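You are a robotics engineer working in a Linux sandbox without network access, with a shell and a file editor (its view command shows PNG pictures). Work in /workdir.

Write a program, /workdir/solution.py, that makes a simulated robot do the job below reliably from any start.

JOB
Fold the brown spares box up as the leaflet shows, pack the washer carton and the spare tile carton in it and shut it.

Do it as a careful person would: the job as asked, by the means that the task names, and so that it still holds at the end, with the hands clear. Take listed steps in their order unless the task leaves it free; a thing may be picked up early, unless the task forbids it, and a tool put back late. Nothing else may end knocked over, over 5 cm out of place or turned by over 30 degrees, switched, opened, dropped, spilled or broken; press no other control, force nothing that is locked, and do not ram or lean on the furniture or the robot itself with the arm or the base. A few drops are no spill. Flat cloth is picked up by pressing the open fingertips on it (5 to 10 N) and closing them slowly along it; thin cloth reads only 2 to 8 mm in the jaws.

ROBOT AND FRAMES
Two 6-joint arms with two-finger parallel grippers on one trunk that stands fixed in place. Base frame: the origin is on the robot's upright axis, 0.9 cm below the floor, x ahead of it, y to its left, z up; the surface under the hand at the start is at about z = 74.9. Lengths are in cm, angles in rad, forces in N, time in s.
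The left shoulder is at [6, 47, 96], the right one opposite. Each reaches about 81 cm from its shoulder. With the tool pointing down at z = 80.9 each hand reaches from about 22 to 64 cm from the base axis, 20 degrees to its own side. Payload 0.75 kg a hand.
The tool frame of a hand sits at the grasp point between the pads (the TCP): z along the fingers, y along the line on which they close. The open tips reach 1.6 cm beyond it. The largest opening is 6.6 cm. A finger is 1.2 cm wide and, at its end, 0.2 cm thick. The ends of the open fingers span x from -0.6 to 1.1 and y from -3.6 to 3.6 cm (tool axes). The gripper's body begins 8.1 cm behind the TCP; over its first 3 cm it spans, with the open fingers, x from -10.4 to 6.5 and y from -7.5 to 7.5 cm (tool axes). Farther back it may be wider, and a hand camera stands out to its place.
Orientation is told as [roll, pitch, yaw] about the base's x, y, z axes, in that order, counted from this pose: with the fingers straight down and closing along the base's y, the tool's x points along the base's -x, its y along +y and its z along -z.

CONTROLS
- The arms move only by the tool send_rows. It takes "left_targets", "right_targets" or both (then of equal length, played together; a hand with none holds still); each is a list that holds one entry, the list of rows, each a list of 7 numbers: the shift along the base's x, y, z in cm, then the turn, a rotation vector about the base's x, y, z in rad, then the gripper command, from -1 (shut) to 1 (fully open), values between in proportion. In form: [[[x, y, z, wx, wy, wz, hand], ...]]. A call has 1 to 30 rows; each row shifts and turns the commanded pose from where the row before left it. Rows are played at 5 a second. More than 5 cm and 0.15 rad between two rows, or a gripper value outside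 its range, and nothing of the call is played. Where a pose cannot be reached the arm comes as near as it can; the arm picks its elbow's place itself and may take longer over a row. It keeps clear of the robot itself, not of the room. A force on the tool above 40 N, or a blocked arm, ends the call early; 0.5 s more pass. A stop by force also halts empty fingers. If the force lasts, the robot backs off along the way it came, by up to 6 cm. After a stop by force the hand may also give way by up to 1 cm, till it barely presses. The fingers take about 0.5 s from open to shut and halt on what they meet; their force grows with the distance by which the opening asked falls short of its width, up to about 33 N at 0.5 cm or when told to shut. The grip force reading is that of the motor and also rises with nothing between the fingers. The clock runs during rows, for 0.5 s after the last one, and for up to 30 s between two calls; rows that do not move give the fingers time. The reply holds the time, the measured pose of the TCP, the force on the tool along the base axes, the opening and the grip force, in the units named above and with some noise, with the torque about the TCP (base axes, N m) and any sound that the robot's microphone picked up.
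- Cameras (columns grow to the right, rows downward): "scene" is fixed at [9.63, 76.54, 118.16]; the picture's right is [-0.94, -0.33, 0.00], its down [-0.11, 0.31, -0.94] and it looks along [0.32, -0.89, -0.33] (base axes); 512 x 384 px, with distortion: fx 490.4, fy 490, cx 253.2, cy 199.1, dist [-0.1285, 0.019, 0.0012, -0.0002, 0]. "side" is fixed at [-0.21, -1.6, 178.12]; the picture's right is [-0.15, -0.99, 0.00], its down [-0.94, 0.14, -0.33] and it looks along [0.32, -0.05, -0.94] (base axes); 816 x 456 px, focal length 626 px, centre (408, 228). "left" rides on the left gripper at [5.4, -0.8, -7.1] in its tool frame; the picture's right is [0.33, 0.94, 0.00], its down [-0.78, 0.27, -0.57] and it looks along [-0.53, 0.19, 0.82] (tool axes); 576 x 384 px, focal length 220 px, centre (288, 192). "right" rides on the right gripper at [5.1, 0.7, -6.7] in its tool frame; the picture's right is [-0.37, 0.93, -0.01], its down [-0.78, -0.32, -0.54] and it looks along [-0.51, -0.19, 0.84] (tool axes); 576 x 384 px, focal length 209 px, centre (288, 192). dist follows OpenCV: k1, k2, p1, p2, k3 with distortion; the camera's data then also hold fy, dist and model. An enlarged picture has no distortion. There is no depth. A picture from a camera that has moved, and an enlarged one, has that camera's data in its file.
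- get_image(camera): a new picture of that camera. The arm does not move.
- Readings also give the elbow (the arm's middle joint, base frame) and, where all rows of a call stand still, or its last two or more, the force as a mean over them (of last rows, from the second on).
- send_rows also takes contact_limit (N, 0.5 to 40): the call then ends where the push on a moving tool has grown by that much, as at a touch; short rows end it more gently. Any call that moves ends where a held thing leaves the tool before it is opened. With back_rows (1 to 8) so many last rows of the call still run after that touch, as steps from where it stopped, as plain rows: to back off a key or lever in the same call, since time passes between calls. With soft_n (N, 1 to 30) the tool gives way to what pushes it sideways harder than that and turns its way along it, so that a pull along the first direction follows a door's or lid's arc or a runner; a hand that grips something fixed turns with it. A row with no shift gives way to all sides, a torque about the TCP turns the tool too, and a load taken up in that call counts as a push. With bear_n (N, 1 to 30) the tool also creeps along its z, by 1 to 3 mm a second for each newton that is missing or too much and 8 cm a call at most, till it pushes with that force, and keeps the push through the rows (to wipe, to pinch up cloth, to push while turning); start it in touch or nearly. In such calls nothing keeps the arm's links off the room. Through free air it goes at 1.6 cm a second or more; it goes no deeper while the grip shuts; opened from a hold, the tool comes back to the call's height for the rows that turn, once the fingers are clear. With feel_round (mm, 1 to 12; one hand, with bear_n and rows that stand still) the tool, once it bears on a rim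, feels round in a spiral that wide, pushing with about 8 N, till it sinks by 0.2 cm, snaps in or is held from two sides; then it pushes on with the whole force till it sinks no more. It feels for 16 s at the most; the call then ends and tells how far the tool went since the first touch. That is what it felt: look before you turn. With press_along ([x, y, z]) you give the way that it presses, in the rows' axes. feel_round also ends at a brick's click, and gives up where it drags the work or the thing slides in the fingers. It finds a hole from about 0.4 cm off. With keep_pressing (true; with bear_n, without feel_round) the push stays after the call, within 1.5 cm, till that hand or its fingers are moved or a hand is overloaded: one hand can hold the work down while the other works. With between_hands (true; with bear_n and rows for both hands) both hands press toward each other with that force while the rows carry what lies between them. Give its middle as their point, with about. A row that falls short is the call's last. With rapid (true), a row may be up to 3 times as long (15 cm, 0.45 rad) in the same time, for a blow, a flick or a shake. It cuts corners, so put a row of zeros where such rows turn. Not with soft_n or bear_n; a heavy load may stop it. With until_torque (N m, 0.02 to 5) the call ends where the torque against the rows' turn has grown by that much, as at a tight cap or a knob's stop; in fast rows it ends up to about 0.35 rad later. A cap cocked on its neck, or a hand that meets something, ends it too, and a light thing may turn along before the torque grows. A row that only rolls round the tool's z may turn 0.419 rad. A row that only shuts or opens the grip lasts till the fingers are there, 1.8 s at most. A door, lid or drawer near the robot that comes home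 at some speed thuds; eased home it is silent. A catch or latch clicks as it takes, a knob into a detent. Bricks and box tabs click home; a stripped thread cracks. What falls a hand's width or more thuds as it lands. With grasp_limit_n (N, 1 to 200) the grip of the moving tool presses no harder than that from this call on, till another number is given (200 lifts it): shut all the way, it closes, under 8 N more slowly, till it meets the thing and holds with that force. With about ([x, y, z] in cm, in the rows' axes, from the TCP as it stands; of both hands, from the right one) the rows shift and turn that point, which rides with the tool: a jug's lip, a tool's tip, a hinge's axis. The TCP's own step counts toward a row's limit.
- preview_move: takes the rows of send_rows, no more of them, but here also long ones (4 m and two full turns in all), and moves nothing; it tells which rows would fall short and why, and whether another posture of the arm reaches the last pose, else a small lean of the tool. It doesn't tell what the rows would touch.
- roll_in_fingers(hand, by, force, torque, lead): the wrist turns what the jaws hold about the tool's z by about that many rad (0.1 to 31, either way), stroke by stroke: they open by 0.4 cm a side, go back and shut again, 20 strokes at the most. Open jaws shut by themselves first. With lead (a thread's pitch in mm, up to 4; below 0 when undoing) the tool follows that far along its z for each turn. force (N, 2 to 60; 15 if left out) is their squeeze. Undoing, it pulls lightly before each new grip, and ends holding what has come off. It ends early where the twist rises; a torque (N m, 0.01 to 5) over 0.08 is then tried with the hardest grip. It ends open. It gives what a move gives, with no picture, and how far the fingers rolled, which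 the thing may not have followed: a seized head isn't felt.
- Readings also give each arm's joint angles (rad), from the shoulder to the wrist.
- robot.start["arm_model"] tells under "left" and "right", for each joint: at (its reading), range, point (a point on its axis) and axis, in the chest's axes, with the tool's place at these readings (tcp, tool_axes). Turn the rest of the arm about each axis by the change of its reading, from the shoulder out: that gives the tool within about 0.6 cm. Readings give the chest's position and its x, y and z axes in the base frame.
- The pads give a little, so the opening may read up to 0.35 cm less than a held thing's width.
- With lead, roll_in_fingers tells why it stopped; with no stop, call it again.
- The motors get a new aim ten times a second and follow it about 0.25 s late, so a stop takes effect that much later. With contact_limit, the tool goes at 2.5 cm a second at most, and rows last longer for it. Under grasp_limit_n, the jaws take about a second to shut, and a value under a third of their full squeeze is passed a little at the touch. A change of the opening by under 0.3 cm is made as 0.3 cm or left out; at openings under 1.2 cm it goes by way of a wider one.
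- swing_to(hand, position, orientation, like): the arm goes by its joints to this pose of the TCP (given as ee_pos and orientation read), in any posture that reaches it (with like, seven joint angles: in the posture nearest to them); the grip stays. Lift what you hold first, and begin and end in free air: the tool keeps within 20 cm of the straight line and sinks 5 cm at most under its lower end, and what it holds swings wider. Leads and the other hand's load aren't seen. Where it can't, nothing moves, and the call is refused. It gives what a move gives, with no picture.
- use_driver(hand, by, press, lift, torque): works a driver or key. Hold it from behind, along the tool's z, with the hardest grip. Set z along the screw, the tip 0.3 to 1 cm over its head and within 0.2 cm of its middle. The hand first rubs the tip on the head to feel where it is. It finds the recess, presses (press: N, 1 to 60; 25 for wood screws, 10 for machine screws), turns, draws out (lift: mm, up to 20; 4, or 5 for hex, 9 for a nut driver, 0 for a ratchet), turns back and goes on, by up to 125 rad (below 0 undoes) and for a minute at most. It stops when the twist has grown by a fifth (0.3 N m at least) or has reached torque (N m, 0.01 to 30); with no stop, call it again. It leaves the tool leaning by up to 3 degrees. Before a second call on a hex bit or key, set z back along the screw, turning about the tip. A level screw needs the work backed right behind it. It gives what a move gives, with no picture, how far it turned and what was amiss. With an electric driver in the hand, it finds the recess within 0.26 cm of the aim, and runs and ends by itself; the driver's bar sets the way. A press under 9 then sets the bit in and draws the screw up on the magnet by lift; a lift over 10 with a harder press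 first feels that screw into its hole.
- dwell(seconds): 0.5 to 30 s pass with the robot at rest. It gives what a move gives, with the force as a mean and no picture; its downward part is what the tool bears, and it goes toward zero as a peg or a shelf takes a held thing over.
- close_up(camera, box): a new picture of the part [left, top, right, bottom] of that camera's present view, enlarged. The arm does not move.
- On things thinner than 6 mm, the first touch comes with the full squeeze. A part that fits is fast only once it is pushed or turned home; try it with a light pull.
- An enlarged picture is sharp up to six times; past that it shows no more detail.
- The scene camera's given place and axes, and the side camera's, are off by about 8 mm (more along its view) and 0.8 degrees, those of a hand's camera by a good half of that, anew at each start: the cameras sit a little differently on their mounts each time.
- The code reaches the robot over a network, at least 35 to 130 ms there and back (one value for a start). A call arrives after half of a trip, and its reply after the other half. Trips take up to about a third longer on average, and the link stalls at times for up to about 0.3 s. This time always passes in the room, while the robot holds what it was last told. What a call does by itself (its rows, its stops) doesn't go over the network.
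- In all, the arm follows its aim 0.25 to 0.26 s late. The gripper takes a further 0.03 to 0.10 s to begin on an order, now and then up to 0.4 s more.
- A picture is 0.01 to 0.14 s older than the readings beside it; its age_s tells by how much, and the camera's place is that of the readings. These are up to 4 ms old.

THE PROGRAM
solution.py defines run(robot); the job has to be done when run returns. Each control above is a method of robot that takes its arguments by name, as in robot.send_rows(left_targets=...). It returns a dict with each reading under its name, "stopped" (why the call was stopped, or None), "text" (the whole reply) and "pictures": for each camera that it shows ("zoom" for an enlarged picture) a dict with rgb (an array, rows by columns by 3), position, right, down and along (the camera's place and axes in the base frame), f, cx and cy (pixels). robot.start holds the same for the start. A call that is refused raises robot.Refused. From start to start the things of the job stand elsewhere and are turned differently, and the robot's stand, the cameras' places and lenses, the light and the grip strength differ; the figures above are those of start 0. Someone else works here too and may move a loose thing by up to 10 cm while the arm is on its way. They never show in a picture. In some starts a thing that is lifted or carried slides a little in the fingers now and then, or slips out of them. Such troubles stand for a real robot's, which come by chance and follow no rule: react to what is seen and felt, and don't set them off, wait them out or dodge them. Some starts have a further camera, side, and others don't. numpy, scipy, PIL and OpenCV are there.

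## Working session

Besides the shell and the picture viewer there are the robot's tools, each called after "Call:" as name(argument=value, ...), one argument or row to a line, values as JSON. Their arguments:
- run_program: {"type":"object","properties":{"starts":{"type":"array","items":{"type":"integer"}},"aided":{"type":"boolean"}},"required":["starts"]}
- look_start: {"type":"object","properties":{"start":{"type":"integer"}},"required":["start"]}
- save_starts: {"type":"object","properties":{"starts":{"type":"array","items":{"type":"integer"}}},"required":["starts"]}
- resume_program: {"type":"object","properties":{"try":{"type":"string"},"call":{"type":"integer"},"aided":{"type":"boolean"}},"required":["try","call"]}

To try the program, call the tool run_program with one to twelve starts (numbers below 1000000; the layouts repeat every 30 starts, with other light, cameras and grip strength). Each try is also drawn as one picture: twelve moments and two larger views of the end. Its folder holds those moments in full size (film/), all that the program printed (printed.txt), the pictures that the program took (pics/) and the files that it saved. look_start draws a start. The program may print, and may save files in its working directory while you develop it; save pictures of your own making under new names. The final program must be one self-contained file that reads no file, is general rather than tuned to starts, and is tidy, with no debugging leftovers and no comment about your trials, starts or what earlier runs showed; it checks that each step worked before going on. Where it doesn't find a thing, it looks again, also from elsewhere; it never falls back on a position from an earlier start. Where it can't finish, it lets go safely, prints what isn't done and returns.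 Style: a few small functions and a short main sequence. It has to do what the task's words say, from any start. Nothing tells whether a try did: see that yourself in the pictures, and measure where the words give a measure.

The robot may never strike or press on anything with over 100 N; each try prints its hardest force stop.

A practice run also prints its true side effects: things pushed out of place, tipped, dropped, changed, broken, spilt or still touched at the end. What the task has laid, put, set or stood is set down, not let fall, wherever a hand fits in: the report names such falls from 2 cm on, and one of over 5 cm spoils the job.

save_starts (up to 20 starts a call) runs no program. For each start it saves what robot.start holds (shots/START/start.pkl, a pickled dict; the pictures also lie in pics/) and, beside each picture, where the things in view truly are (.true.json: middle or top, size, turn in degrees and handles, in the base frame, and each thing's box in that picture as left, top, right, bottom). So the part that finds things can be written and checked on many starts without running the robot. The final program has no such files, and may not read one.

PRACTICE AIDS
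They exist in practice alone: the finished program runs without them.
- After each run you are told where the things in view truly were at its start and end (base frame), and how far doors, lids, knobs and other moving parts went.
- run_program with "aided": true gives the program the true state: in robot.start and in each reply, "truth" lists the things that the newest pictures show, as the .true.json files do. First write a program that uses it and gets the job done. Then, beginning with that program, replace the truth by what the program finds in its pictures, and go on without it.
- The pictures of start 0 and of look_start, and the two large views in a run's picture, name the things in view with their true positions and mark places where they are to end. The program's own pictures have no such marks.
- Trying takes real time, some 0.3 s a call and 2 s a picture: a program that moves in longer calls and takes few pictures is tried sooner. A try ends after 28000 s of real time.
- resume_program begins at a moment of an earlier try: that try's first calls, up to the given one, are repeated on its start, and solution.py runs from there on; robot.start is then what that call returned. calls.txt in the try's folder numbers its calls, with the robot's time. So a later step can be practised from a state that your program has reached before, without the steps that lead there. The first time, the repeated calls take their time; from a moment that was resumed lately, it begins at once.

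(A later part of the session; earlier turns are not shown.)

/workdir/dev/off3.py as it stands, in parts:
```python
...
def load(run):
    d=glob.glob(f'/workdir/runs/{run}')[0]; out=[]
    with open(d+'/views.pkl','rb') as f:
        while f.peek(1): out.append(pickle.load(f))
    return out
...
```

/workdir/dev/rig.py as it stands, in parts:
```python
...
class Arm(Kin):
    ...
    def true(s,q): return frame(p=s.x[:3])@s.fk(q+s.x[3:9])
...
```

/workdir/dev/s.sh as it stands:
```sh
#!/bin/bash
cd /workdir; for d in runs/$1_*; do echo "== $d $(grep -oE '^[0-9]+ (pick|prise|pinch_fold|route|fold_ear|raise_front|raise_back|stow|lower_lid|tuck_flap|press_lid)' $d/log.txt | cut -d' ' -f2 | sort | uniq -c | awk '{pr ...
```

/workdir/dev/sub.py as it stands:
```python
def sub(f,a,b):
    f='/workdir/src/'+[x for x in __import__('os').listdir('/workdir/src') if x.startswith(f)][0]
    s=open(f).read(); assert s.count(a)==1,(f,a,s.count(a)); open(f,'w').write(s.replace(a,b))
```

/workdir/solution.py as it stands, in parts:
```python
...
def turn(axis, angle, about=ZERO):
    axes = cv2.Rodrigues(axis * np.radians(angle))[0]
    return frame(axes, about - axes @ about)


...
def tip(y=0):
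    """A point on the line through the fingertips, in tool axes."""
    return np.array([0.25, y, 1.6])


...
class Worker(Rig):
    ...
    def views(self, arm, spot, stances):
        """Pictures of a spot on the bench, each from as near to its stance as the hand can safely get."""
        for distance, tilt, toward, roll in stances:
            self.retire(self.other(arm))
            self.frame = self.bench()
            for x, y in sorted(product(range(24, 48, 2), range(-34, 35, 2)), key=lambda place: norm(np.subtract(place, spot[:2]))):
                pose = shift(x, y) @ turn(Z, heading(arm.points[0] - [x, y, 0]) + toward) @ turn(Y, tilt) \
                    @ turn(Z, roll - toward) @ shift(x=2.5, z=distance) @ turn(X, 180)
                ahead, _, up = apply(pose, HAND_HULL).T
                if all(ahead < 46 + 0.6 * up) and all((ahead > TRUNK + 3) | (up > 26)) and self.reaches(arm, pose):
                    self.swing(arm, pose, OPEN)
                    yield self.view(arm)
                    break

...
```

```bash
cd /workdir && dev/s.sh 103; for d in runs/103*; do echo == $d; sed -n '/roll_front/,/CK fold_front/p' $d/log.txt | grep -E 'jaws l|heard' | head -5 | cut -c1-100; done
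```

```text
== runs/103_start160 fold_ear:4 lower_lid:1 pick:5 pinch_fold:4 press_lid:1 prise:4 raise_back:1 raise_front:1 route:2 stow:2 tuck_flap:1 
750 END FW=89 WT=85 IW=94 F=84 RS=90 RFE=90 LFE=90 t=1922/1697
== runs/103_start161 fold_ear:4 lower_lid:1 pick:4 pinch_fold:5 press_lid:1 prise:4 raise_back:1 raise_front:1 route:2 stow:2 tuck_flap:1 
786 END FW=89 WT=83 IW=96 F=84 RFE=90 LFE=90 t=2015/1761
== runs/103_start162 fold_ear:4 lower_lid:1 pick:4 pinch_fold:4 press_lid:1 prise:5 raise_back:1 raise_front:1 route:2 stow:2 tuck_flap:1 
745 END FW=89 WT=84 IW=95 L=96 F=84 RFE=90 LFE=90 t=1922/1688
== runs/103_start163 fold_ear:4 lower_lid:1 pick:4 pinch_fold:4 press_lid:1 prise:4 raise_back:1 raise_front:1 route:2 stow:2 tuck_flap:1 
722 END FW=89 WT=83 IW=96 F=84 RFE=90 LFE=90 t=1876/1661
== runs/103_start164 fold_ear:4 lower_lid:1 pick:5 pinch_fold:4 press_lid:1 prise:6 raise_back:1 raise_front:1 route:2 stow:2 tuck_flap:1 
807 END FW=89 WT=82 IW=97 L=95 F=84 RS=90 RFE=90 LFE=90 t=2059/1852
== runs/103_start165 fold_ear:4 lower_lid:1 pick:4 pinch_fold:5 press_lid:1 prise:4 raise_back:1 raise_front:1 route:2 stow:2 tuck_flap:1 
784 END FW=89 WT=84 IW=95 L=95 F=85 RFE=90 LFE=90 t=2028/1779
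== runs/103_start166 fold_ear:4 lower_lid:1 pick:4 pinch_fold:4 press_lid:1 prise:5 raise_back:1 raise_front:1 route:3 stow:2 tuck_flap:1 
768 END FW=89 WT=84 IW=96 F=85 RFE=90 LFE=90 t=1989/1781
== runs/103_start167 fold_ear:4 lower_lid:1 pick:4 pinch_fold:4 press_lid:1 prise:4 raise_back:1 raise_front:1 route:2 stow:2 tuck_flap:1 
706 END FW=89 WT=83 IW=96 F=86 RFE=90 LFE=90 t=1860/1668
== runs/103_start168 fold_ear:4 lower_lid:1 pick:4 pinch_fold:4 press_lid:1 prise:4 raise_back:1 raise_front:1 route:2 stow:2 tuck_flap:1 
733 END FW=89 WT=85 IW=94 L=96 F=84 RFE=90 LFE=90 t=1927/1731
== runs/103_start169 fold_ear:4 lower_lid:1 pick:4 pinch_fold:4 press_lid:1 prise:4 raise_back:1 raise_front:1 route:3 stow:2 tuck_flap:1 
733 END FW=89 WT=84 IW=95 F=84 RFE=90 t=1911/1692
== runs/103_start177 fold_ear:4 lower_lid:1 pick:4 pinch_fold:4 press_lid:1 prise:4 raise_back:1 raise_front:1 route:2 stow:2 tuck_flap:1 
724 END FW=89 WT=84 IW=95 L=95 F=85 RS=90 RFE=90 LFE=90 t=1922/1701
== runs/103_start178 fold_ear:4 lower_lid:1 pick:4 pinch_fold:4 press_lid:1 prise:4 raise_back:1 raise_front:1 route:2 stow:2 tuck_flap:1 
727 END FW=89 WT=83 IW=96 L=95 F=85 RFE=90 LFE=90 t=1898/1714
== runs/103_start160
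495   !! heard click, click
497   jaws l 0 200 -> 0.84 27.2 [-0.37  1.31  0.3 ] [0.01 0.2  0.03] WT=81
== runs/103_start161
533   jaws l 0 200 -> 0.82 32.0 [-2.35  6.69 -0.2 ] [ 0.3   0.29 -0.09] WT=73
536   !! heard click, click
537   jaws l 0 10 -> 0.86 18.6 [ 0.65  4.08 -0.1 ] [ 0.39  0.1  -0.33] WT=80
== runs/103_start162
503   jaws l 0 200 -> 0.82 32.9 [-0.31  2.22 -0.3 ] [ 0.14  0.23 -0.05] WT=80
504   !! heard click, click
== runs/103_start163
479   !! heard click, click
479   jaws l 0 200 -> 0.86 19.5 [-2.3   4.65 -3.4 ] [0.05 0.5  0.26] WT=81
== runs/103_start164
539   jaws l 0 200 -> 0.82 21.4 [-2.67  3.51 -0.4 ] [-0.01  0.11 -0.02] WT=72
543   jaws l 0 10 -> 0.86 16.9 [-1.21  2.25 -0.1 ] [-0.28  0.2   0.27] WT=78
544   !! heard click, click
== runs/103_start165
532   !! heard click, click
534   jaws l 0 200 -> 0.84 18.6 [-2.78  5.96  0.4 ] [0.12 0.38 0.2 ] WT=81
== runs/103_start166
515   !! heard click, click
516   jaws l 0 200 -> 0.86 18.3 [-1.91  3.19 -3.7 ] [0.06 0.36 0.  ] WT=81
== runs/103_start167
464   !! heard click, click
464   jaws l 0 200 -> 0.81 32.8 [-2.26  4.08 -4.4 ] [0.12 0.32 0.07] WT=80
== runs/103_start168
480   !! heard click, click
482   jaws l 0 200 -> 0.83 22.1 [ 0.33  1.39 -3.8 ] [ 0.21  0.06 -0.05] WT=81
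== runs/103_start169
485   !! heard click, click
485   jaws l 0 200 -> 0.84 24.0 [-2.42  2.89 -4.1 ] [0.01 0.25 0.12] WT=81
== runs/103_start177
476   !! heard click, click
476   jaws l 0 200 -> 0.84 22.8 [-1.08  4.03 -0.4 ] [-0.01  0.34  0.09] WT=81
== runs/103_start178
475   jaws l 0 200 -> 0.84 32.2 [-2.16  3.52  0.1 ] [0.1  0.29 0.21] WT=78
476   !! heard click, click
```

View /workdir/runs/103_start166/film.png

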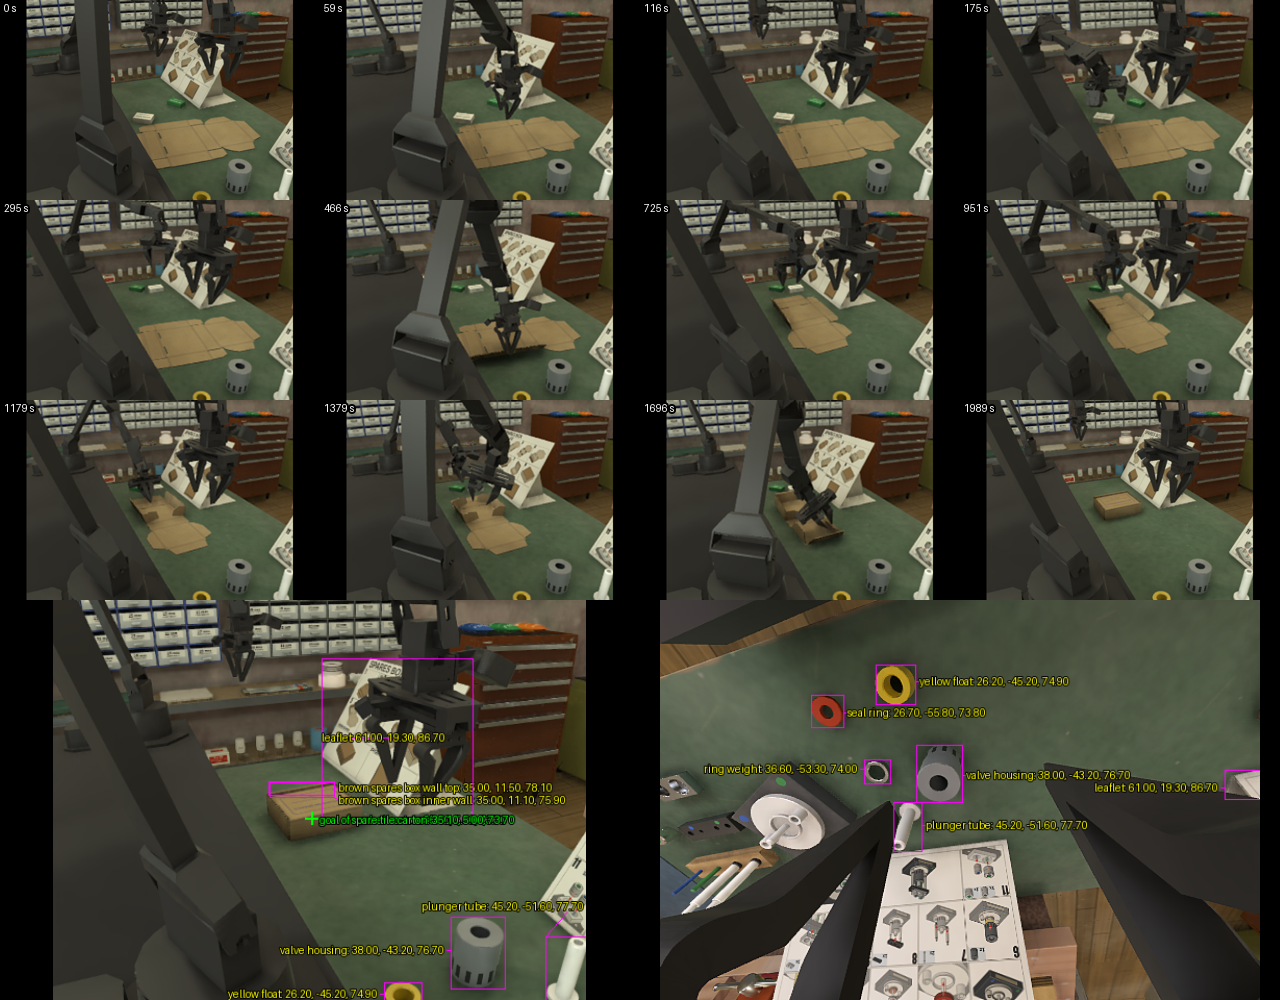

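```bash
cd /workdir && ls v | head -50; ls v | wc -l; find . -iname '*leaf*' | head; cat runs/103_start166/printed.txt | tail -5
```

```text
006_start17.png
006_start4.png
a.png
lay.png
leaf.png
rect.png
side0.png
side1.png
side2.png
9
./v/leaf.png
```

View /workdir/v/leaf.png

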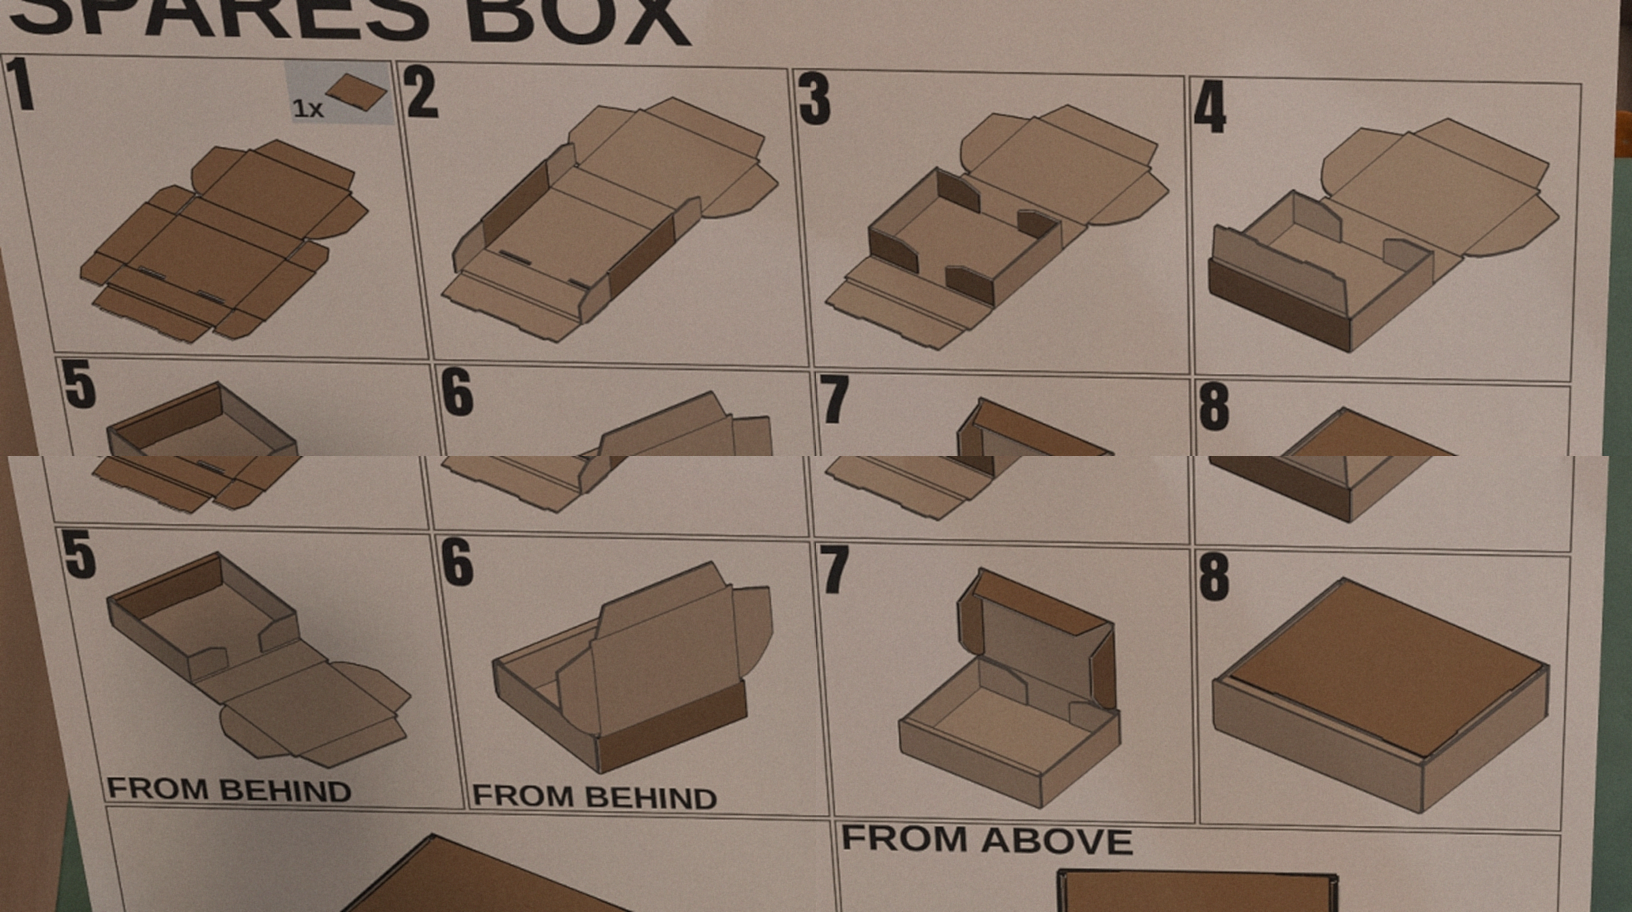

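```bash
cd /workdir && python - <<'E'
import json,glob
for f in sorted(glob.glob('shots/*/pics/*.true.json'))+sorted(glob.glob('shots/*/*.true.json')):
    t=json.load(open(f)); t=t if isinstance(t,list) else t.get('things',t)
    for x in t:
        if isinstance(x,dict) and x.get('name')=='leaflet':
            print(f,{k:v for k,v in x.items() if k in('box','centre','size','yaw')}) if 'scene' in f else None
E
```

```text
shots/16/pics/000_scene.true.json {'centre': [61.0, 19.3, 86.7], 'size': [42.0, 19.3, 26.5], 'yaw': -90.0, 'box': [363, 76, 485, 280]}
shots/17/pics/000_scene.true.json {'centre': [67.5, 24.0, 87.1], 'size': [42.0, 19.3, 26.5], 'yaw': -84.0, 'box': [-6, 128, 212, 345]}
shots/19/pics/000_scene.true.json {'centre': [62.7, 27.7, 86.7], 'size': [42.0, 19.3, 26.5], 'yaw': -91.0, 'box': [-17, 120, 194, 367]}
shots/2/pics/000_scene.true.json {'centre': [60.2, 31.9, 87.0], 'size': [42.0, 19.3, 26.5], 'yaw': -77.0, 'box': [214, 39, 385, 211]}
shots/20/pics/000_scene.true.json {'centre': [58.5, 26.7, 88.2], 'size': [42.0, 19.3, 26.5], 'yaw': -94.0, 'box': [-7, 90, 217, 358]}
shots/25/pics/000_scene.true.json {'centre': [62.8, 29.7, 86.3], 'size': [42.0, 19.3, 26.5], 'yaw': -92.0, 'box': [-5, 99, 201, 361]}
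shots/28/pics/000_scene.true.json {'centre': [64.7, 2.9, 87.7], 'size': [42.0, 19.3, 26.5], 'yaw': -101.0, 'box': [181, 73, 341, 243]}
shots/29/pics/000_scene.true.json {'centre': [61.8, 20.2, 88.0], 'size': [42.0, 19.3, 26.5], 'yaw': -87.0, 'box': [-9, 129, 224, 348]}
shots/3/pics/000_scene.true.json {'centre': [53.9, -62.7, 87.0], 'size': [42.0, 19.3, 26.5], 'yaw': -100.0, 'box': [260, 100, 375, 203]}
shots/30/pics/000_scene.true.json {'centre': [50.3, -70.4, 88.2], 'size': [42.0, 19.3, 26.5], 'yaw': -102.0, 'box': [206, 135, 295, 217]}
shots/314159/pics/000_scene.true.json {'centre': [61.8, 20.2, 88.0], 'size': [42.0, 19.3, 26.5], 'yaw': -87.0, 'box': [-4, 104, 186, 389]}
shots/32/pics/000_scene.true.json {'centre': [60.2, 31.9, 87.0], 'size': [42.0, 19.3, 26.5], 'yaw': -77.0, 'box': [209, 104, 371, 246]}
shots/33/pics/000_scene.true.json {'centre': [53.9, -62.7, 87.0], 'size': [42.0, 19.3, 26.5], 'yaw': -100.0, 'box': [406, 136, 515, 315]}
shots/35/pics/000_scene.true.json {'centre': [59.9, 12.1, 86.6], 'size': [42.0, 19.3, 26.5], 'yaw': -92.0, 'box': [216, 38, 372, 212]}
shots/37/pics/000_scene.true.json {'centre': [67.6, 19.2, 86.6], 'size': [42.0, 19.3, 26.5], 'yaw': -84.0, 'box': [326, 92, 486, 263]}
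shots/5/pics/000_scene.true.json {'centre': [59.9, 12.1, 86.6], 'size': [42.0, 19.3, 26.5], 'yaw': -92.0, 'box': [214, 126, 362, 269]}
```

```bash
cd /workdir && python - <<'E'
import json,glob,cv2,numpy as np
ims=[]
for s in (2,17,19,20,25,28,29,32,35,37,5,314159):
    t=json.load(open(f'shots/{s}/pics/000_scene.true.json')); t=t if isinstance(t,list) else t.get('things',t)
    b=[x for x in t if x.get('name')=='leaflet'][0]['box']; im=cv2.imread(f'shots/{s}/pics/000_scene.png')
    ims.append(cv2.resize(im[max(0,b[1]):b[3],max(0,b[0]):b[2]],(300,300),interpolation=cv2.INTER_CUBIC))
cv2.imwrite('v/leaves.png',np.vstack([np.hstack(ims[i:i+4]) for i in (0,4,8)]))
E
cat src/*.py > solution.py; cp solution.py dev/final_v1.py; python - <<'E'
import ast,re
s=open('/workdir/solution.py').read(); t=ast.parse(s)
names=[n.name for n in ast.walk(t) if isinstance(n,(ast.FunctionDef,ast.ClassDef))]+[x.id for n in t.body if isinstance(n,ast.Assign) for tg in n.targets for x in ast.walk(tg) if isinstance(x,ast.Name)]+[a.asname or a.name for n in t.body if isinstance(n,(ast.Import,ast.ImportFrom)) for a in n.names]
print([n for n in names if len(re.findall(r'\b'+n+r'\b',s))<2])
for f in ast.walk(t):
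    if isinstance(f,ast.FunctionDef):
        st={x.id for x in ast.walk(f) if isinstance(x,ast.Name) and isinstance(x.ctx,ast.Store)}|{a.arg for a in f.args.args}; ld={x.id for x in ast.walk(f) if isinstance(x,ast.Name) and isinstance(x.ctx,ast.Load)}
        if st-ld-{'_'}: print(f.name,st-ld-{'_'})
print([l for l in s.split('\n') if len(l)>128]); print(re.findall(r'truth|open\(|pickle|start \d',s), '\n\n\n\n' in s)
E
```

```text
[]
['        flips = [flip for flip in (np.eye(4), turn(Z, 180, tip())) if all(self.reaches(arm, pose @ flip, bend) for pose in poses)]', '            for x, y in sorted(product(range(24, 48, 2), range(-34, 35, 2)), key=lambda place: norm(np.subtract(place, spot[:2]))):', '        grips.append((abs(along) + 3 * abs(across) + 8 * abs(off) + 70 * (arm is rig.right) + 80 * max(0, 1.2 - room), arm, grip))']
[] False
```

View /workdir/v/leaves.png

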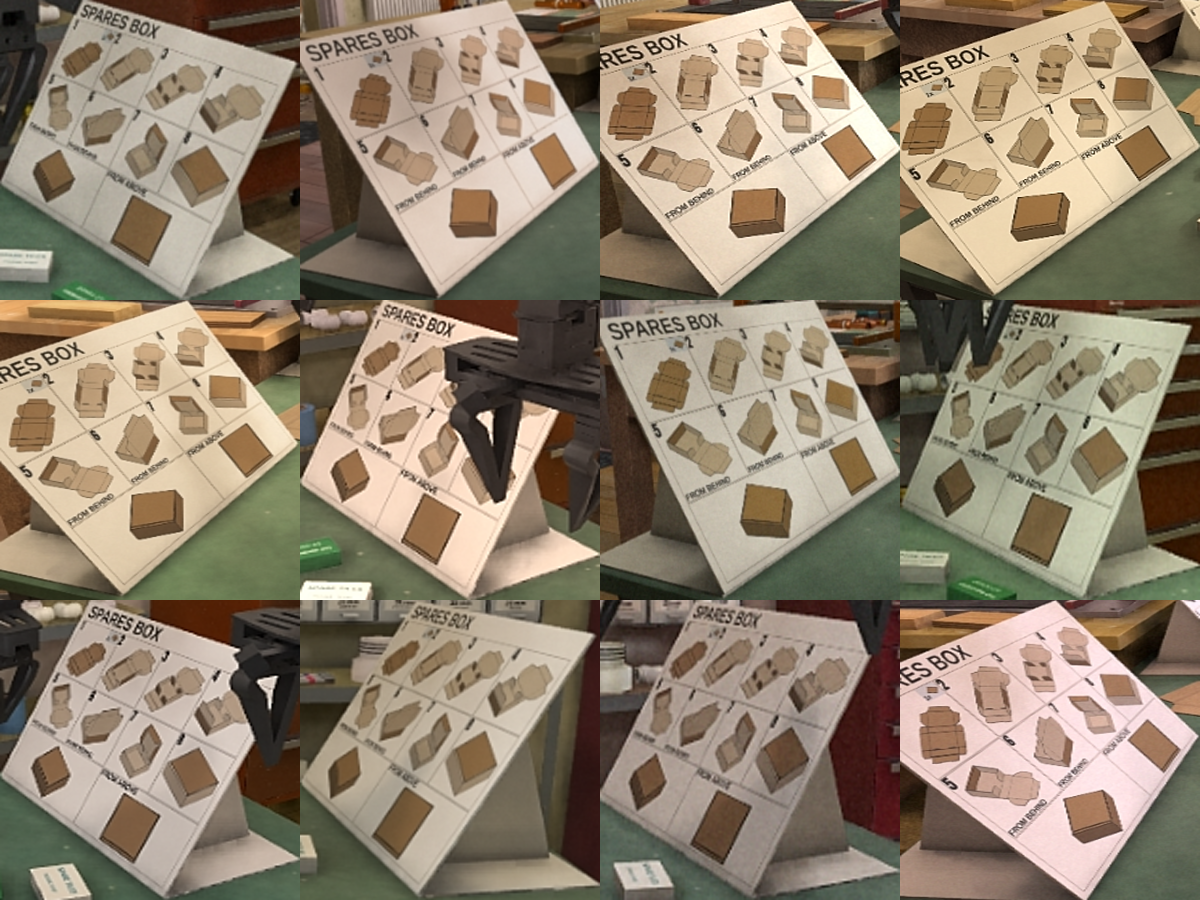

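```bash
cd /workdir && python - <<'E'
exec(open('dev/sub.py').read())
sub('c','''turn(Z, 180, tip())) if all(self.reaches''','''turn(Z, 180, tip()))
                 if all(self.reaches''')
sub('c','''        for distance, tilt, toward, roll in stances:
''','''        places = sorted(product(range(24, 48, 2), range(-34, 35, 2)), key=lambda place: norm(np.subtract(place, spot[:2])))
        for distance, tilt, toward, roll in stances:
''')
sub('c','''for x, y in sorted(product(range(24, 48, 2), range(-34, 35, 2)), key=lambda place: norm(np.subtract(place, spot[:2]))):''','for x, y in places:')
sub('d','''        grips.append((abs(along) + 3 * abs(across) + 8 * abs(off) + 70 * (arm is rig.right) + 80 * max(0, 1.2 - room), arm, grip))
''','''        cost = abs(along) + 3 * abs(across) + 8 * abs(off) + 70 * (arm is rig.right) + 80 * max(0, 1.2 - room)
        grips.append((cost, arm, grip))
''')
E
cat src/*.py > solution.py; cp solution.py dev/final_v1.py; python -c "import solution"; sed -n '/    def views/,/    def overhead/p' solution.py
```

```text
    def views(self, arm, spot, stances):
        """Pictures of a spot on the bench, each from as near to its stance as the hand can safely get."""
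        places = sorted(product(range(24, 48, 2), range(-34, 35, 2)), key=lambda place: norm(np.subtract(place, spot[:2])))
        for distance, tilt, toward, roll in stances:
            self.retire(self.other(arm))
            self.frame = self.bench()
            for x, y in places:
                pose = shift(x, y) @ turn(Z, heading(arm.points[0] - [x, y, 0]) + toward) @ turn(Y, tilt) \
                    @ turn(Z, roll - toward) @ shift(x=2.5, z=distance) @ turn(X, 180)
                ahead, _, up = apply(pose, HAND_HULL).T
                if all(ahead < 46 + 0.6 * up) and all((ahead > TRUNK + 3) | (up > 26)) and self.reaches(arm, pose):
                    self.swing(arm, pose, OPEN)
                    yield self.view(arm)
                    break

    def overhead(self, arm, spot, height):
```

Call:
run_program(
  starts=[1020,1021,1022,1023,1024,1025,1026,1027,1028,1029,1040,1041],
)

```text
start 1020: the program ran to its end; ended at 1955 s after 733 calls; force stops 0; side effects: none; picture: runs/104_start1020/film.png
truly, at the start (base frame, cm): brown spares box middle [37.8, -25.7, 75.1], turned -126.0 degrees; washer carton middle [31.9, 4.8, 75.8], turned 78.0 degrees; brown spares box inside top [38.0, -25.8, 75.2], turned -126.0 degrees; spare tile carton middle [44.1, -9.9, 75.9], turned 145.0 degrees; brown spares box left front ear middle [36.2, -12.3, 75.1], turned to -0.0 degrees (shut 90.0, open 0.0); brown spares box inner wall middle [26.4, -17.5, 75.1], turned to 0.0 degrees (shut 90.0, open 0.0); brown spares box left side middle [43.6, -17.7, 75.1], turned to -0.0 degrees (shut 90.0, open 0.0); brown spares box wall top middle [28.5, -19.0, 75.1], turned to -0.0 degrees (shut 90.0, open 0.0); brown spares box front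 wall middle [30.6, -20.5, 75.1], turned to -0.0 degrees (shut 90.0, open 0.0); leaflet middle [65.7, 3.6, 88.2], turned -102.0 degrees; brown spares box left back ear middle [50.8, -22.9, 75.1], turned to 0.0 degrees (shut 90.0, open 0.0); brown spares box right side middle [32.0, -33.7, 75.1], turned to -0.0 degrees (shut 90.0, open 0.0); brown spares box right back ear middle [39.2, -38.9, 75.1], turned to 0.0 degrees (shut 90.0, open 0.0); brown spares box right front ear middle [24.6, -28.4, 75.1], turned to -0.0 degrees (shut 90.0, open 0.0); brown spares box back wall middle [45.1, -30.9, 75.1], turned to -0.0 degrees (shut 90.0, open 0.0); brown spares box right lid wing middle [46.9, -43.2, 75.1], turned to 0.0 degrees (shut 90.0, open 0.0)
truly, at the end (base frame, cm): brown spares box middle [35.7, 4.9, 75.1], turned -178.0 degrees; washer carton middle [38.8, 4.2, 76.1], turned 93.0 degrees; spare tile carton middle [32.5, 3.7, 76.2], turned 92.0 degrees; valve housing middle [29.4, -58.0, 78.1], turned -103.0 degrees; yellow float middle [20.8, -53.3, 76.4], turned -141.0 degrees; plunger tube middle [38.0, -58.6, 79.5], turned -132.0 degrees; brown spares box wall top middle [35.5, 11.3, 79.6], turned to 82.1 degrees (shut 90.0, open 0.0); brown spares box right front ear middle [30.7, 11.1, 77.3], turned to 89.6 degrees (shut 90.0, open 0.0); brown spares box front wall middle [35.4, 11.6, 77.4], turned to 89.4 degrees (shut 90.0, open 0.0); brown spares box inner wall middle [35.5, 10.9, 77.5], turned to 96.9 degrees (shut 90.0, open 0.0); brown spares box lid flap middle [35.5, 10.4, 77.1], turned to 84.0 degrees (shut 90.0, open 0.0); brown spares box left front ear middle [40.3, 11.4, 77.4], turned to 89.6 degrees (shut 90.0, open 0.0); ring weight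 middle [29.5, -67.5, 75.5], turned -96.0 degrees; brown spares box lid middle [35.7, 4.2, 79.3], turned to 95.6 degrees (shut 90.0, open 0.0); brown spares box right side middle [28.0, 4.7, 77.4], turned to 89.9 degrees (shut 90.0, open 0.0); brown spares box right lid wing middle [28.6, 4.2, 77.6], turned to 93.3 degrees (shut 90.0, open 0.0)
truly, parts that move: brown spares box left front ear turns from 90 (shut) to 0 (open) degrees: -0 at the start, -14.6 to 140.9 on the way, 89.6 at the end; brown spares box inner wall turns from 90 (shut) to 0 (open) degrees: 0 at the start, 0 to 108.4 on the way, 96.9 at the end; brown spares box left side turns from 90 (shut) to 0 (open) degrees: -0 at the start, -0 to 141.4 on the way, 89.7 at the end; brown spares box wall top turns from 90 (shut) to 0 (open) degrees: -0 at the start, -0 to 98.5 on the way, 82.1 at the end; brown spares box front wall turns from 90 (shut) to 0 (open) degrees: -0 at the start, -0 to 90.9 on the way, 89.4 at the end; brown spares box left back ear turns from 90 (shut) to 0 (open) degrees: 0 at the start, -14.6 to 140.6 on the way, 89.6 at the end; brown spares box right side turns from 90 (shut) to 0 (open) degrees: -0 at the start, -0 to 135.4 on the way, 89.9 at the end; brown spares box right back ear turns from 90 (shut) to 0 (open) degrees: 0 at the start, -2.1 to 144.1 on the way, 89.4 at the end
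The box is folded, packed and shut.

start 1021: the program ran to its end; ended at 2071 s after 808 calls; force stops 0; side effects: none; picture: runs/104_start1021/film.png
truly, at the start (base frame, cm): brown spares box middle [40.5, -9.6, 75.1], turned -104.0 degrees; washer carton middle [38.7, 25.0, 75.8], turned 175.0 degrees; brown spares box inside top [40.6, -9.7, 75.2], turned -104.0 degrees; spare tile carton middle [42.2, 12.1, 75.9], turned -48.0 degrees; brown spares box front wall middle [31.8, -7.5, 75.1], turned to -0.0 degrees (shut 90.0, open 0.0); brown spares box wall top middle [29.3, -6.9, 75.1], turned to -0.0 degrees (shut 90.0, open 0.0); brown spares box right front ear middle [29.2, -17.1, 75.1], turned to -0.0 degrees (shut 90.0, open 0.0); brown spares box inner wall middle [26.8, -6.3, 75.1], turned to -0.0 degrees (shut 90.0, open 0.0); brown spares box right side middle [38.1, -19.3, 75.1], turned to -0.0 degrees (shut 90.0, open 0.0); brown spares box left front ear middle [33.9, 2.1, 75.1], turned to -0.0 degrees (shut 90.0, open 0.0); brown spares box left side middle [42.8, 0.0, 75.1], turned to -0.0 degrees (shut 90.0, open 0.0); brown spares box back wall middle [49.1, -11.7, 75.1], turned to -0.0 degrees (shut 90.0, open 0.0); brown spares box right back ear middle [46.8, -21.3, 75.1], turned to 0.0 degrees (shut 90.0, open 0.0); brown spares box left back ear middle [51.4, -2.1, 75.1], turned to 0.0 degrees (shut 90.0, open 0.0); brown spares box lid middle [57.3, -13.7, 75.1], turned to -0.0 degrees (shut 90.0, open 0.0); yellow float middle [30.2, -36.2, 76.4], turned -131.0 degrees
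truly, at the end (base frame, cm): brown spares box middle [35.8, 3.9, 75.1], turned -180.0 degrees; washer carton middle [32.5, 3.4, 76.1], turned 87.0 degrees; brown spares box inside top [35.8, 3.7, 75.2], turned -180.0 degrees; spare tile carton middle [38.7, 3.3, 76.2], turned -88.0 degrees; yellow float middle [30.2, -36.2, 76.4], turned -131.0 degrees; valve housing middle [44.2, -37.9, 78.3], turned -134.0 degrees; seal ring middle [29.2, -48.3, 75.3], turned -132.0 degrees; plunger tube middle [48.3, -46.2, 79.1], turned -73.0 degrees; ring weight middle [42.0, -51.6, 75.6], turned -116.0 degrees; brown spares box wall top middle [35.7, 10.3, 79.6], turned to 82.6 degrees (shut 90.0, open 0.0); brown spares box right front ear middle [30.9, 10.2, 77.3], turned to 89.6 degrees (shut 90.0, open 0.0); valve base middle [38.3, -64.5, 79.0], turned -121.0 degrees; brown spares box front wall middle [35.7, 10.6, 77.3], turned to 89.4 degrees (shut 90.0, open 0.0); brown spares box inner wall middle [35.7, 9.9, 77.4], turned to 96.4 degrees (shut 90.0, open 0.0); brown spares box lid flap middle [35.7, 9.4, 77.5], turned to 85.8 degrees (shut 90.0, open 0.0); brown spares box left front ear middle [40.5, 10.3, 77.4], turned to 89.6 degrees (shut 90.0, open 0.0)
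truly, parts that move: brown spares box front wall turns from 90 (shut) to 0 (open) degrees: -0 at the start, -0 to 90.9 on the way, 89.4 at the end; brown spares box wall top turns from 90 (shut) to 0 (open) degrees: -0 at the start, -0 to 98.2 on the way, 82.6 at the end; brown spares box right front ear turns from 90 (shut) to 0 (open) degrees: -0 at the start, -0 to 142.6 on the way, 89.6 at the end; brown spares box inner wall turns from 90 (shut) to 0 (open) degrees: -0 at the start, -0 to 109.9 on the way, 96.4 at the end; brown spares box right side turns from 90 (shut) to 0 (open) degrees: -0 at the start, -0 to 133.6 on the way, 89.6 at the end; brown spares box left front ear turns from 90 (shut) to 0 (open) degrees: -0 at the start, -2.4 to 134.5 on the way, 89.6 at the end; brown spares box left side turns from 90 (shut) to 0 (open) degrees: -0 at the start, -0 to 135.5 on the way, 89.3 at the end; brown spares box back wall turns from 90 (shut) to 0 (open) degrees: -0 at the start, -0.8 to 90.6 on the way, 87.3 at the end
The box is folded, packed and shut.

start 1022: the program ran to its end; ended at 1880 s after 729 calls; force stops 0; side effects: none; picture: runs/104_start1022/film.png
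truly, at the start (base frame, cm): brown spares box middle [34.3, -8.6, 73.9], turned -88.0 degrees; washer carton middle [44.2, 11.6, 74.8], turned 114.0 degrees; brown spares box inside top [34.5, -8.6, 74.1], turned -88.0 degrees; spare tile carton middle [40.5, 23.1, 74.7], turned -27.0 degrees; leaflet middle [60.2, 31.9, 87.0], turned -77.0 degrees; brown spares box back wall middle [43.2, -8.2, 73.9], turned to -0.0 degrees (shut 90.0, open 0.0); brown spares box front wall middle [25.4, -9.0, 73.9], turned to -0.0 degrees (shut 90.0, open 0.0); brown spares box right side middle [34.7, -18.5, 73.9], turned to 0.0 degrees (shut 90.0, open 0.0); brown spares box left side middle [33.9, 1.3, 73.9], turned to -0.0 degrees (shut 90.0, open 0.0); brown spares box wall top middle [22.8, -9.1, 73.9], turned to -0.0 degrees (shut 90.0, open 0.0); brown spares box right back ear middle [43.6, -18.1, 73.9], turned to 0.0 degrees (shut 90.0, open 0.0); brown spares box right front ear middle [25.5, -18.9, 73.9], turned to -0.0 degrees (shut 90.0, open 0.0); brown spares box left back ear middle [42.7, 1.7, 73.9], turned to 0.0 degrees (shut 90.0, open 0.0); brown spares box left front ear middle [24.7, 0.9, 73.9], turned to -0.0 degrees (shut 90.0, open 0.0); brown spares box inner wall middle [20.2, -9.2, 73.9], turned to -0.0 degrees (shut 90.0, open 0.0); brown spares box lid middle [51.6, -7.8, 73.9], turned to -0.0 degrees (shut 90.0, open 0.0)
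truly, at the end (base frame, cm): brown spares box middle [35.5, 5.5, 73.9], turned -179.0 degrees; washer carton middle [32.0, 4.5, 75.1], turned 90.0 degrees; brown spares box inside top [35.5, 5.3, 74.1], turned -179.0 degrees; spare tile carton middle [38.4, 4.5, 75.0], turned -88.0 degrees; yellow float middle [37.5, -41.9, 75.3], turned -88.0 degrees; valve housing middle [45.9, -38.4, 77.1], turned -81.0 degrees; seal ring middle [42.6, -51.0, 74.2], turned -76.0 degrees; ring weight middle [48.3, -48.7, 74.4], turned -117.0 degrees; brown spares box wall top middle [35.4, 11.8, 78.5], turned to 82.9 degrees (shut 90.0, open 0.0); plunger tube middle [56.9, -42.4, 77.9], turned -23.0 degrees; leaflet middle [60.2, 31.9, 87.0], turned -77.0 degrees; brown spares box right front ear middle [30.6, 11.7, 76.2], turned to 89.6 degrees (shut 90.0, open 0.0); brown spares box front wall middle [35.4, 12.2, 76.2], turned to 89.4 degrees (shut 90.0, open 0.0); brown spares box inner wall middle [35.4, 11.4, 76.3], turned to 96.1 degrees (shut 90.0, open 0.0); brown spares box lid flap middle [35.4, 11.0, 76.3], turned to 85.6 degrees (shut 90.0, open 0.0); brown spares box left front ear middle [40.2, 11.9, 76.2], turned to 89.6 degrees (shut 90.0, open 0.0)
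truly, parts that move: brown spares box back wall turns from 90 (shut) to 0 (open) degrees: -0 at the start, -2.9 to 90.6 on the way, 87.3 at the end; brown spares box front wall turns from 90 (shut) to 0 (open) degrees: -0 at the start, -0 to 90.9 on the way, 89.4 at the end; brown spares box right side turns from 90 (shut) to 0 (open) degrees: 0 at the start, 0 to 134.9 on the way, 89.4 at the end; brown spares box left side turns from 90 (shut) to 0 (open) degrees: -0 at the start, -0 to 139.1 on the way, 89.4 at the end; brown spares box wall top turns from 90 (shut) to 0 (open) degrees: -0 at the start, -0 to 98.4 on the way, 82.9 at the end; brown spares box right back ear turns from 90 (shut) to 0 (open) degrees: 0 at the start, -1.2 to 142.7 on the way, 89.4 at the end; brown spares box right front ear turns from 90 (shut) to 0 (open) degrees: -0 at the start, -1.2 to 142.2 on the way, 89.6 at the end; brown spares box left back ear turns from 90 (shut) to 0 (open) degrees: 0 at the start, -9.8 to 137.2 on the way, 89.6 at the end
The box is folded, packed and shut.

start 1023: the program ran to its end; ended at 1892 s after 717 calls; force stops 0; side effects: none; picture: runs/104_start1023/film.png
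truly, at the start (base frame, cm): brown spares box middle [41.7, -19.6, 73.9], turned -98.0 degrees; washer carton middle [48.4, 2.2, 74.8], turned 52.0 degrees; brown spares box inside top [41.9, -19.6, 74.1], turned -98.0 degrees; spare tile carton middle [35.8, 9.3, 74.7], turned -49.0 degrees; plunger tube middle [39.9, -44.0, 78.2], turned -80.0 degrees; leaflet middle [53.9, -62.7, 87.0], turned -100.0 degrees; valve housing middle [31.5, -48.1, 77.1], turned -79.0 degrees; brown spares box right back ear middle [49.1, -30.7, 73.9], turned to 0.0 degrees (shut 90.0, open 0.0); ring weight middle [37.0, -57.7, 74.4], turned -110.0 degrees; brown spares box right lid wing middle [57.9, -30.9, 73.9], turned to 0.0 degrees (shut 90.0, open 0.0); brown spares box right side middle [40.3, -29.4, 73.9], turned to -0.0 degrees (shut 90.0, open 0.0); brown spares box back wall middle [50.5, -20.9, 73.9], turned to -0.0 degrees (shut 90.0, open 0.0); brown spares box right front ear middle [31.2, -28.1, 73.9], turned to -0.0 degrees (shut 90.0, open 0.0); brown spares box lid middle [58.9, -22.1, 73.9], turned to -0.0 degrees (shut 90.0, open 0.0); brown spares box lid flap middle [66.7, -23.2, 73.9], turned to 0.0 degrees (shut 90.0, open 0.0); plywood offcut middle [84.0, -46.2, 86.6], turned 172.0 degrees
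truly, at the end (base frame, cm): brown spares box middle [35.2, 3.8, 73.9], turned 179.0 degrees; washer carton middle [31.8, 3.6, 75.1], turned 88.0 degrees; brown spares box inside top [35.2, 3.6, 74.1], turned 179.0 degrees; spare tile carton middle [37.9, 3.5, 75.0], turned -90.0 degrees; valve housing middle [31.5, -48.1, 77.1], turned -79.0 degrees; plunger tube middle [39.9, -44.0, 78.2], turned -80.0 degrees; yellow float middle [18.1, -48.9, 75.2], turned -121.0 degrees; ring weight middle [37.0, -57.7, 74.4], turned -110.0 degrees; seal ring middle [21.9, -61.0, 74.2], turned -100.0 degrees; brown spares box wall top middle [35.3, 10.1, 78.5], turned to 85.1 degrees (shut 90.0, open 0.0); brown spares box right front ear middle [30.5, 10.2, 76.2], turned to 89.6 degrees (shut 90.0, open 0.0); brown spares box front wall middle [35.3, 10.5, 76.2], turned to 89.4 degrees (shut 90.0, open 0.0); brown spares box inner wall middle [35.3, 9.8, 76.3], turned to 93.9 degrees (shut 90.0, open 0.0); brown spares box lid flap middle [35.3, 9.3, 76.1], turned to 84.4 degrees (shut 90.0, open 0.0); brown spares box left front ear middle [40.1, 10.0, 76.2], turned to 89.6 degrees (shut 90.0, open 0.0); leaflet middle [53.9, -62.7, 87.0], turned -100.0 degrees
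truly, parts that move: brown spares box right back ear turns from 90 (shut) to 0 (open) degrees: 0 at the start, -1.5 to 144.5 on the way, 89.4 at the end; brown spares box right lid wing turns from 90 (shut) to 0 (open) degrees: 0 at the start, 0 to 155.8 on the way, 91.8 at the end; brown spares box right side turns from 90 (shut) to 0 (open) degrees: -0 at the start, -0 to 135 on the way, 90 at the end; brown spares box back wall turns from 90 (shut) to 0 (open) degrees: -0 at the start, -1.5 to 90.6 on the way, 87.4 at the end; brown spares box right front ear turns from 90 (shut) to 0 (open) degrees: -0 at the start, -1.5 to 143.4 on the way, 89.6 at the end; brown spares box lid turns from 90 (shut) to 0 (open) degrees: -0 at the start, -1.3 to 95.2 on the way, 95.2 at the end; brown spares box lid flap turns from 90 (shut) to 0 (open) degrees: 0 at the start, -1.5 to 109.8 on the way, 84.4 at the end; brown spares box front wall turns from 90 (shut) to 0 (open) degrees: -0 at the start, -0 to 91.2 on the way, 89.4 at the end
The box is folded, packed and shut.

start 1024: the program ran to its end; ended at 1963 s after 765 calls; force stops 0; side effects: none; picture: runs/104_start1024/film.png
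truly, at the start (base frame, cm): brown spares box middle [36.4, -12.4, 74.1], turned -93.0 degrees; washer carton middle [49.7, 8.0, 75.0], turned 31.0 degrees; brown spares box inside top [36.6, -12.4, 74.2], turned -93.0 degrees; spare tile carton middle [54.1, 17.4, 74.9], turned -121.0 degrees; brown spares box right side middle [35.9, -22.3, 74.1], turned to -0.0 degrees (shut 90.0, open 0.0); brown spares box right back ear middle [44.7, -22.8, 74.1], turned to 0.0 degrees (shut 90.0, open 0.0); brown spares box back wall middle [45.3, -12.9, 74.1], turned to -0.0 degrees (shut 90.0, open 0.0); brown spares box right front ear middle [26.7, -21.8, 74.1], turned to -0.0 degrees (shut 90.0, open 0.0); brown spares box front wall middle [27.5, -12.0, 74.1], turned to -0.0 degrees (shut 90.0, open 0.0); brown spares box wall top middle [24.9, -11.8, 74.1], turned to -0.0 degrees (shut 90.0, open 0.0); brown spares box left side middle [36.9, -2.5, 74.1], turned to -0.0 degrees (shut 90.0, open 0.0); brown spares box right lid wing middle [53.5, -22.2, 74.1], turned to 0.0 degrees (shut 90.0, open 0.0); brown spares box lid middle [53.7, -13.3, 74.1], turned to -0.0 degrees (shut 90.0, open 0.0); brown spares box inner wall middle [22.3, -11.7, 74.1], turned to -0.0 degrees (shut 90.0, open 0.0); brown spares box left back ear middle [45.8, -3.0, 74.1], turned to 0.0 degrees (shut 90.0, open 0.0); brown spares box left front ear middle [27.7, -2.1, 74.1], turned to -0.0 degrees (shut 90.0, open 0.0)
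truly, at the end (base frame, cm): brown spares box middle [35.7, 4.8, 74.1], turned -177.0 degrees; washer carton middle [38.4, 5.6, 75.3], turned 95.0 degrees; brown spares box inside top [35.8, 4.7, 74.2], turned -177.0 degrees; spare tile carton middle [32.5, 4.3, 75.2], turned -85.0 degrees; valve housing middle [39.7, -44.5, 77.0], turned -105.0 degrees; yellow float middle [25.2, -40.8, 75.4], turned -83.0 degrees; seal ring middle [26.3, -48.6, 74.4], turned -110.0 degrees; plunger tube middle [48.9, -46.2, 78.0], turned -157.0 degrees; ring weight middle [43.4, -52.4, 74.5], turned -82.0 degrees; brown spares box wall top middle [35.4, 11.2, 78.6], turned to 84.0 degrees (shut 90.0, open 0.0); valve base middle [35.9, -63.0, 77.7], turned -142.0 degrees; brown spares box front wall middle [35.4, 11.5, 76.4], turned to 89.4 degrees (shut 90.0, open 0.0); brown spares box right front ear middle [30.6, 10.9, 76.4], turned to 89.6 degrees (shut 90.0, open 0.0); brown spares box inner wall middle [35.4, 10.8, 76.5], turned to 95.0 degrees (shut 90.0, open 0.0); brown spares box lid flap middle [35.4, 10.3, 76.5], turned to 85.7 degrees (shut 90.0, open 0.0); brown spares box left front ear middle [40.2, 11.4, 76.4], turned to 89.6 degrees (shut 90.0, open 0.0)
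truly, parts that move: brown spares box right side turns from 90 (shut) to 0 (open) degrees: -0 at the start, -0 to 135.1 on the way, 89.4 at the end; brown spares box right back ear turns from 90 (shut) to 0 (open) degrees: 0 at the start, -1.6 to 144.7 on the way, 89.4 at the end; brown spares box back wall turns from 90 (shut) to 0 (open) degrees: -0 at the start, -2.7 to 90.6 on the way, 87.3 at the end; brown spares box right front ear turns from 90 (shut) to 0 (open) degrees: -0 at the start, -1.6 to 141.4 on the way, 89.6 at the end; brown spares box front wall turns from 90 (shut) to 0 (open) degrees: -0 at the start, -0 to 90.9 on the way, 89.4 at the end; brown spares box wall top turns from 90 (shut) to 0 (open) degrees: -0 at the start, -0 to 98.3 on the way, 84 at the end; brown spares box left side turns from 90 (shut) to 0 (open) degrees: -0 at the start, -0 to 142.4 on the way, 89.4 at the end; brown spares box right lid wing turns from 90 (shut) to 0 (open) degrees: 0 at the start, 0 to 154.7 on the way, 91.1 at the end
The box is folded, packed and shut.

start 1025: the program ran to its end; ended at 2010 s after 772 calls; force stops 0; side effects: none; picture: runs/104_start1025/film.png
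truly, at the start (base frame, cm): brown spares box middle [44.4, -23.2, 73.4], turned -108.0 degrees; washer carton middle [33.1, 2.7, 74.2], turned 67.0 degrees; brown spares box inside top [44.6, -23.2, 73.6], turned -108.0 degrees; spare tile carton middle [40.5, -1.6, 74.3], turned -106.0 degrees; brown spares box right side middle [41.3, -32.6, 73.4], turned to -0.0 degrees (shut 90.0, open 0.0); brown spares box right front ear middle [32.6, -29.7, 73.4], turned to -0.0 degrees (shut 90.0, open 0.0); brown spares box front wall middle [35.9, -20.4, 73.4], turned to -0.0 degrees (shut 90.0, open 0.0); brown spares box wall top middle [33.5, -19.6, 73.4], turned to -0.0 degrees (shut 90.0, open 0.0); brown spares box right back ear middle [49.8, -35.3, 73.4], turned to 0.0 degrees (shut 90.0, open 0.0); valve housing middle [42.6, -48.3, 76.6], turned -119.0 degrees; brown spares box inner wall middle [31.0, -18.8, 73.4], turned to 0.0 degrees (shut 90.0, open 0.0); brown spares box back wall middle [52.9, -25.9, 73.4], turned to -0.0 degrees (shut 90.0, open 0.0); brown spares box left side middle [47.5, -13.7, 73.4], turned to -0.0 degrees (shut 90.0, open 0.0); brown spares box left front ear middle [38.8, -10.9, 73.4], turned to -0.0 degrees (shut 90.0, open 0.0); yellow float middle [31.8, -49.4, 74.9], turned -83.0 degrees; plunger tube middle [49.2, -51.6, 77.7], turned -69.0 degrees
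truly, at the end (base frame, cm): brown spares box middle [36.0, 4.8, 73.4], turned -178.0 degrees; washer carton middle [39.1, 4.3, 74.5], turned 96.0 degrees; brown spares box inside top [36.0, 4.6, 73.6], turned -178.0 degrees; spare tile carton middle [32.9, 4.2, 74.6], turned -87.0 degrees; yellow float middle [31.8, -49.4, 74.9], turned -83.0 degrees; valve housing middle [42.6, -48.3, 76.6], turned -119.0 degrees; plunger tube middle [49.2, -51.6, 77.7], turned -69.0 degrees; brown spares box wall top middle [35.7, 11.2, 78.0], turned to 83.2 degrees (shut 90.0, open 0.0); seal ring middle [33.9, -60.8, 73.7], turned -151.0 degrees; brown spares box front wall middle [35.7, 11.5, 75.7], turned to 89.4 degrees (shut 90.0, open 0.0); brown spares box right front ear middle [30.9, 11.0, 75.7], turned to 89.6 degrees (shut 90.0, open 0.0); brown spares box inner wall middle [35.7, 10.8, 75.8], turned to 95.8 degrees (shut 90.0, open 0.0); brown spares box lid flap middle [35.8, 10.3, 75.9], turned to 85.8 degrees (shut 90.0, open 0.0); brown spares box left front ear middle [40.5, 11.3, 75.7], turned to 89.6 degrees (shut 90.0, open 0.0); ring weight middle [41.7, -63.0, 73.9], turned -125.0 degrees; brown spares box lid middle [36.0, 4.1, 77.8], turned to 93.8 degrees (shut 90.0, open 0.0)
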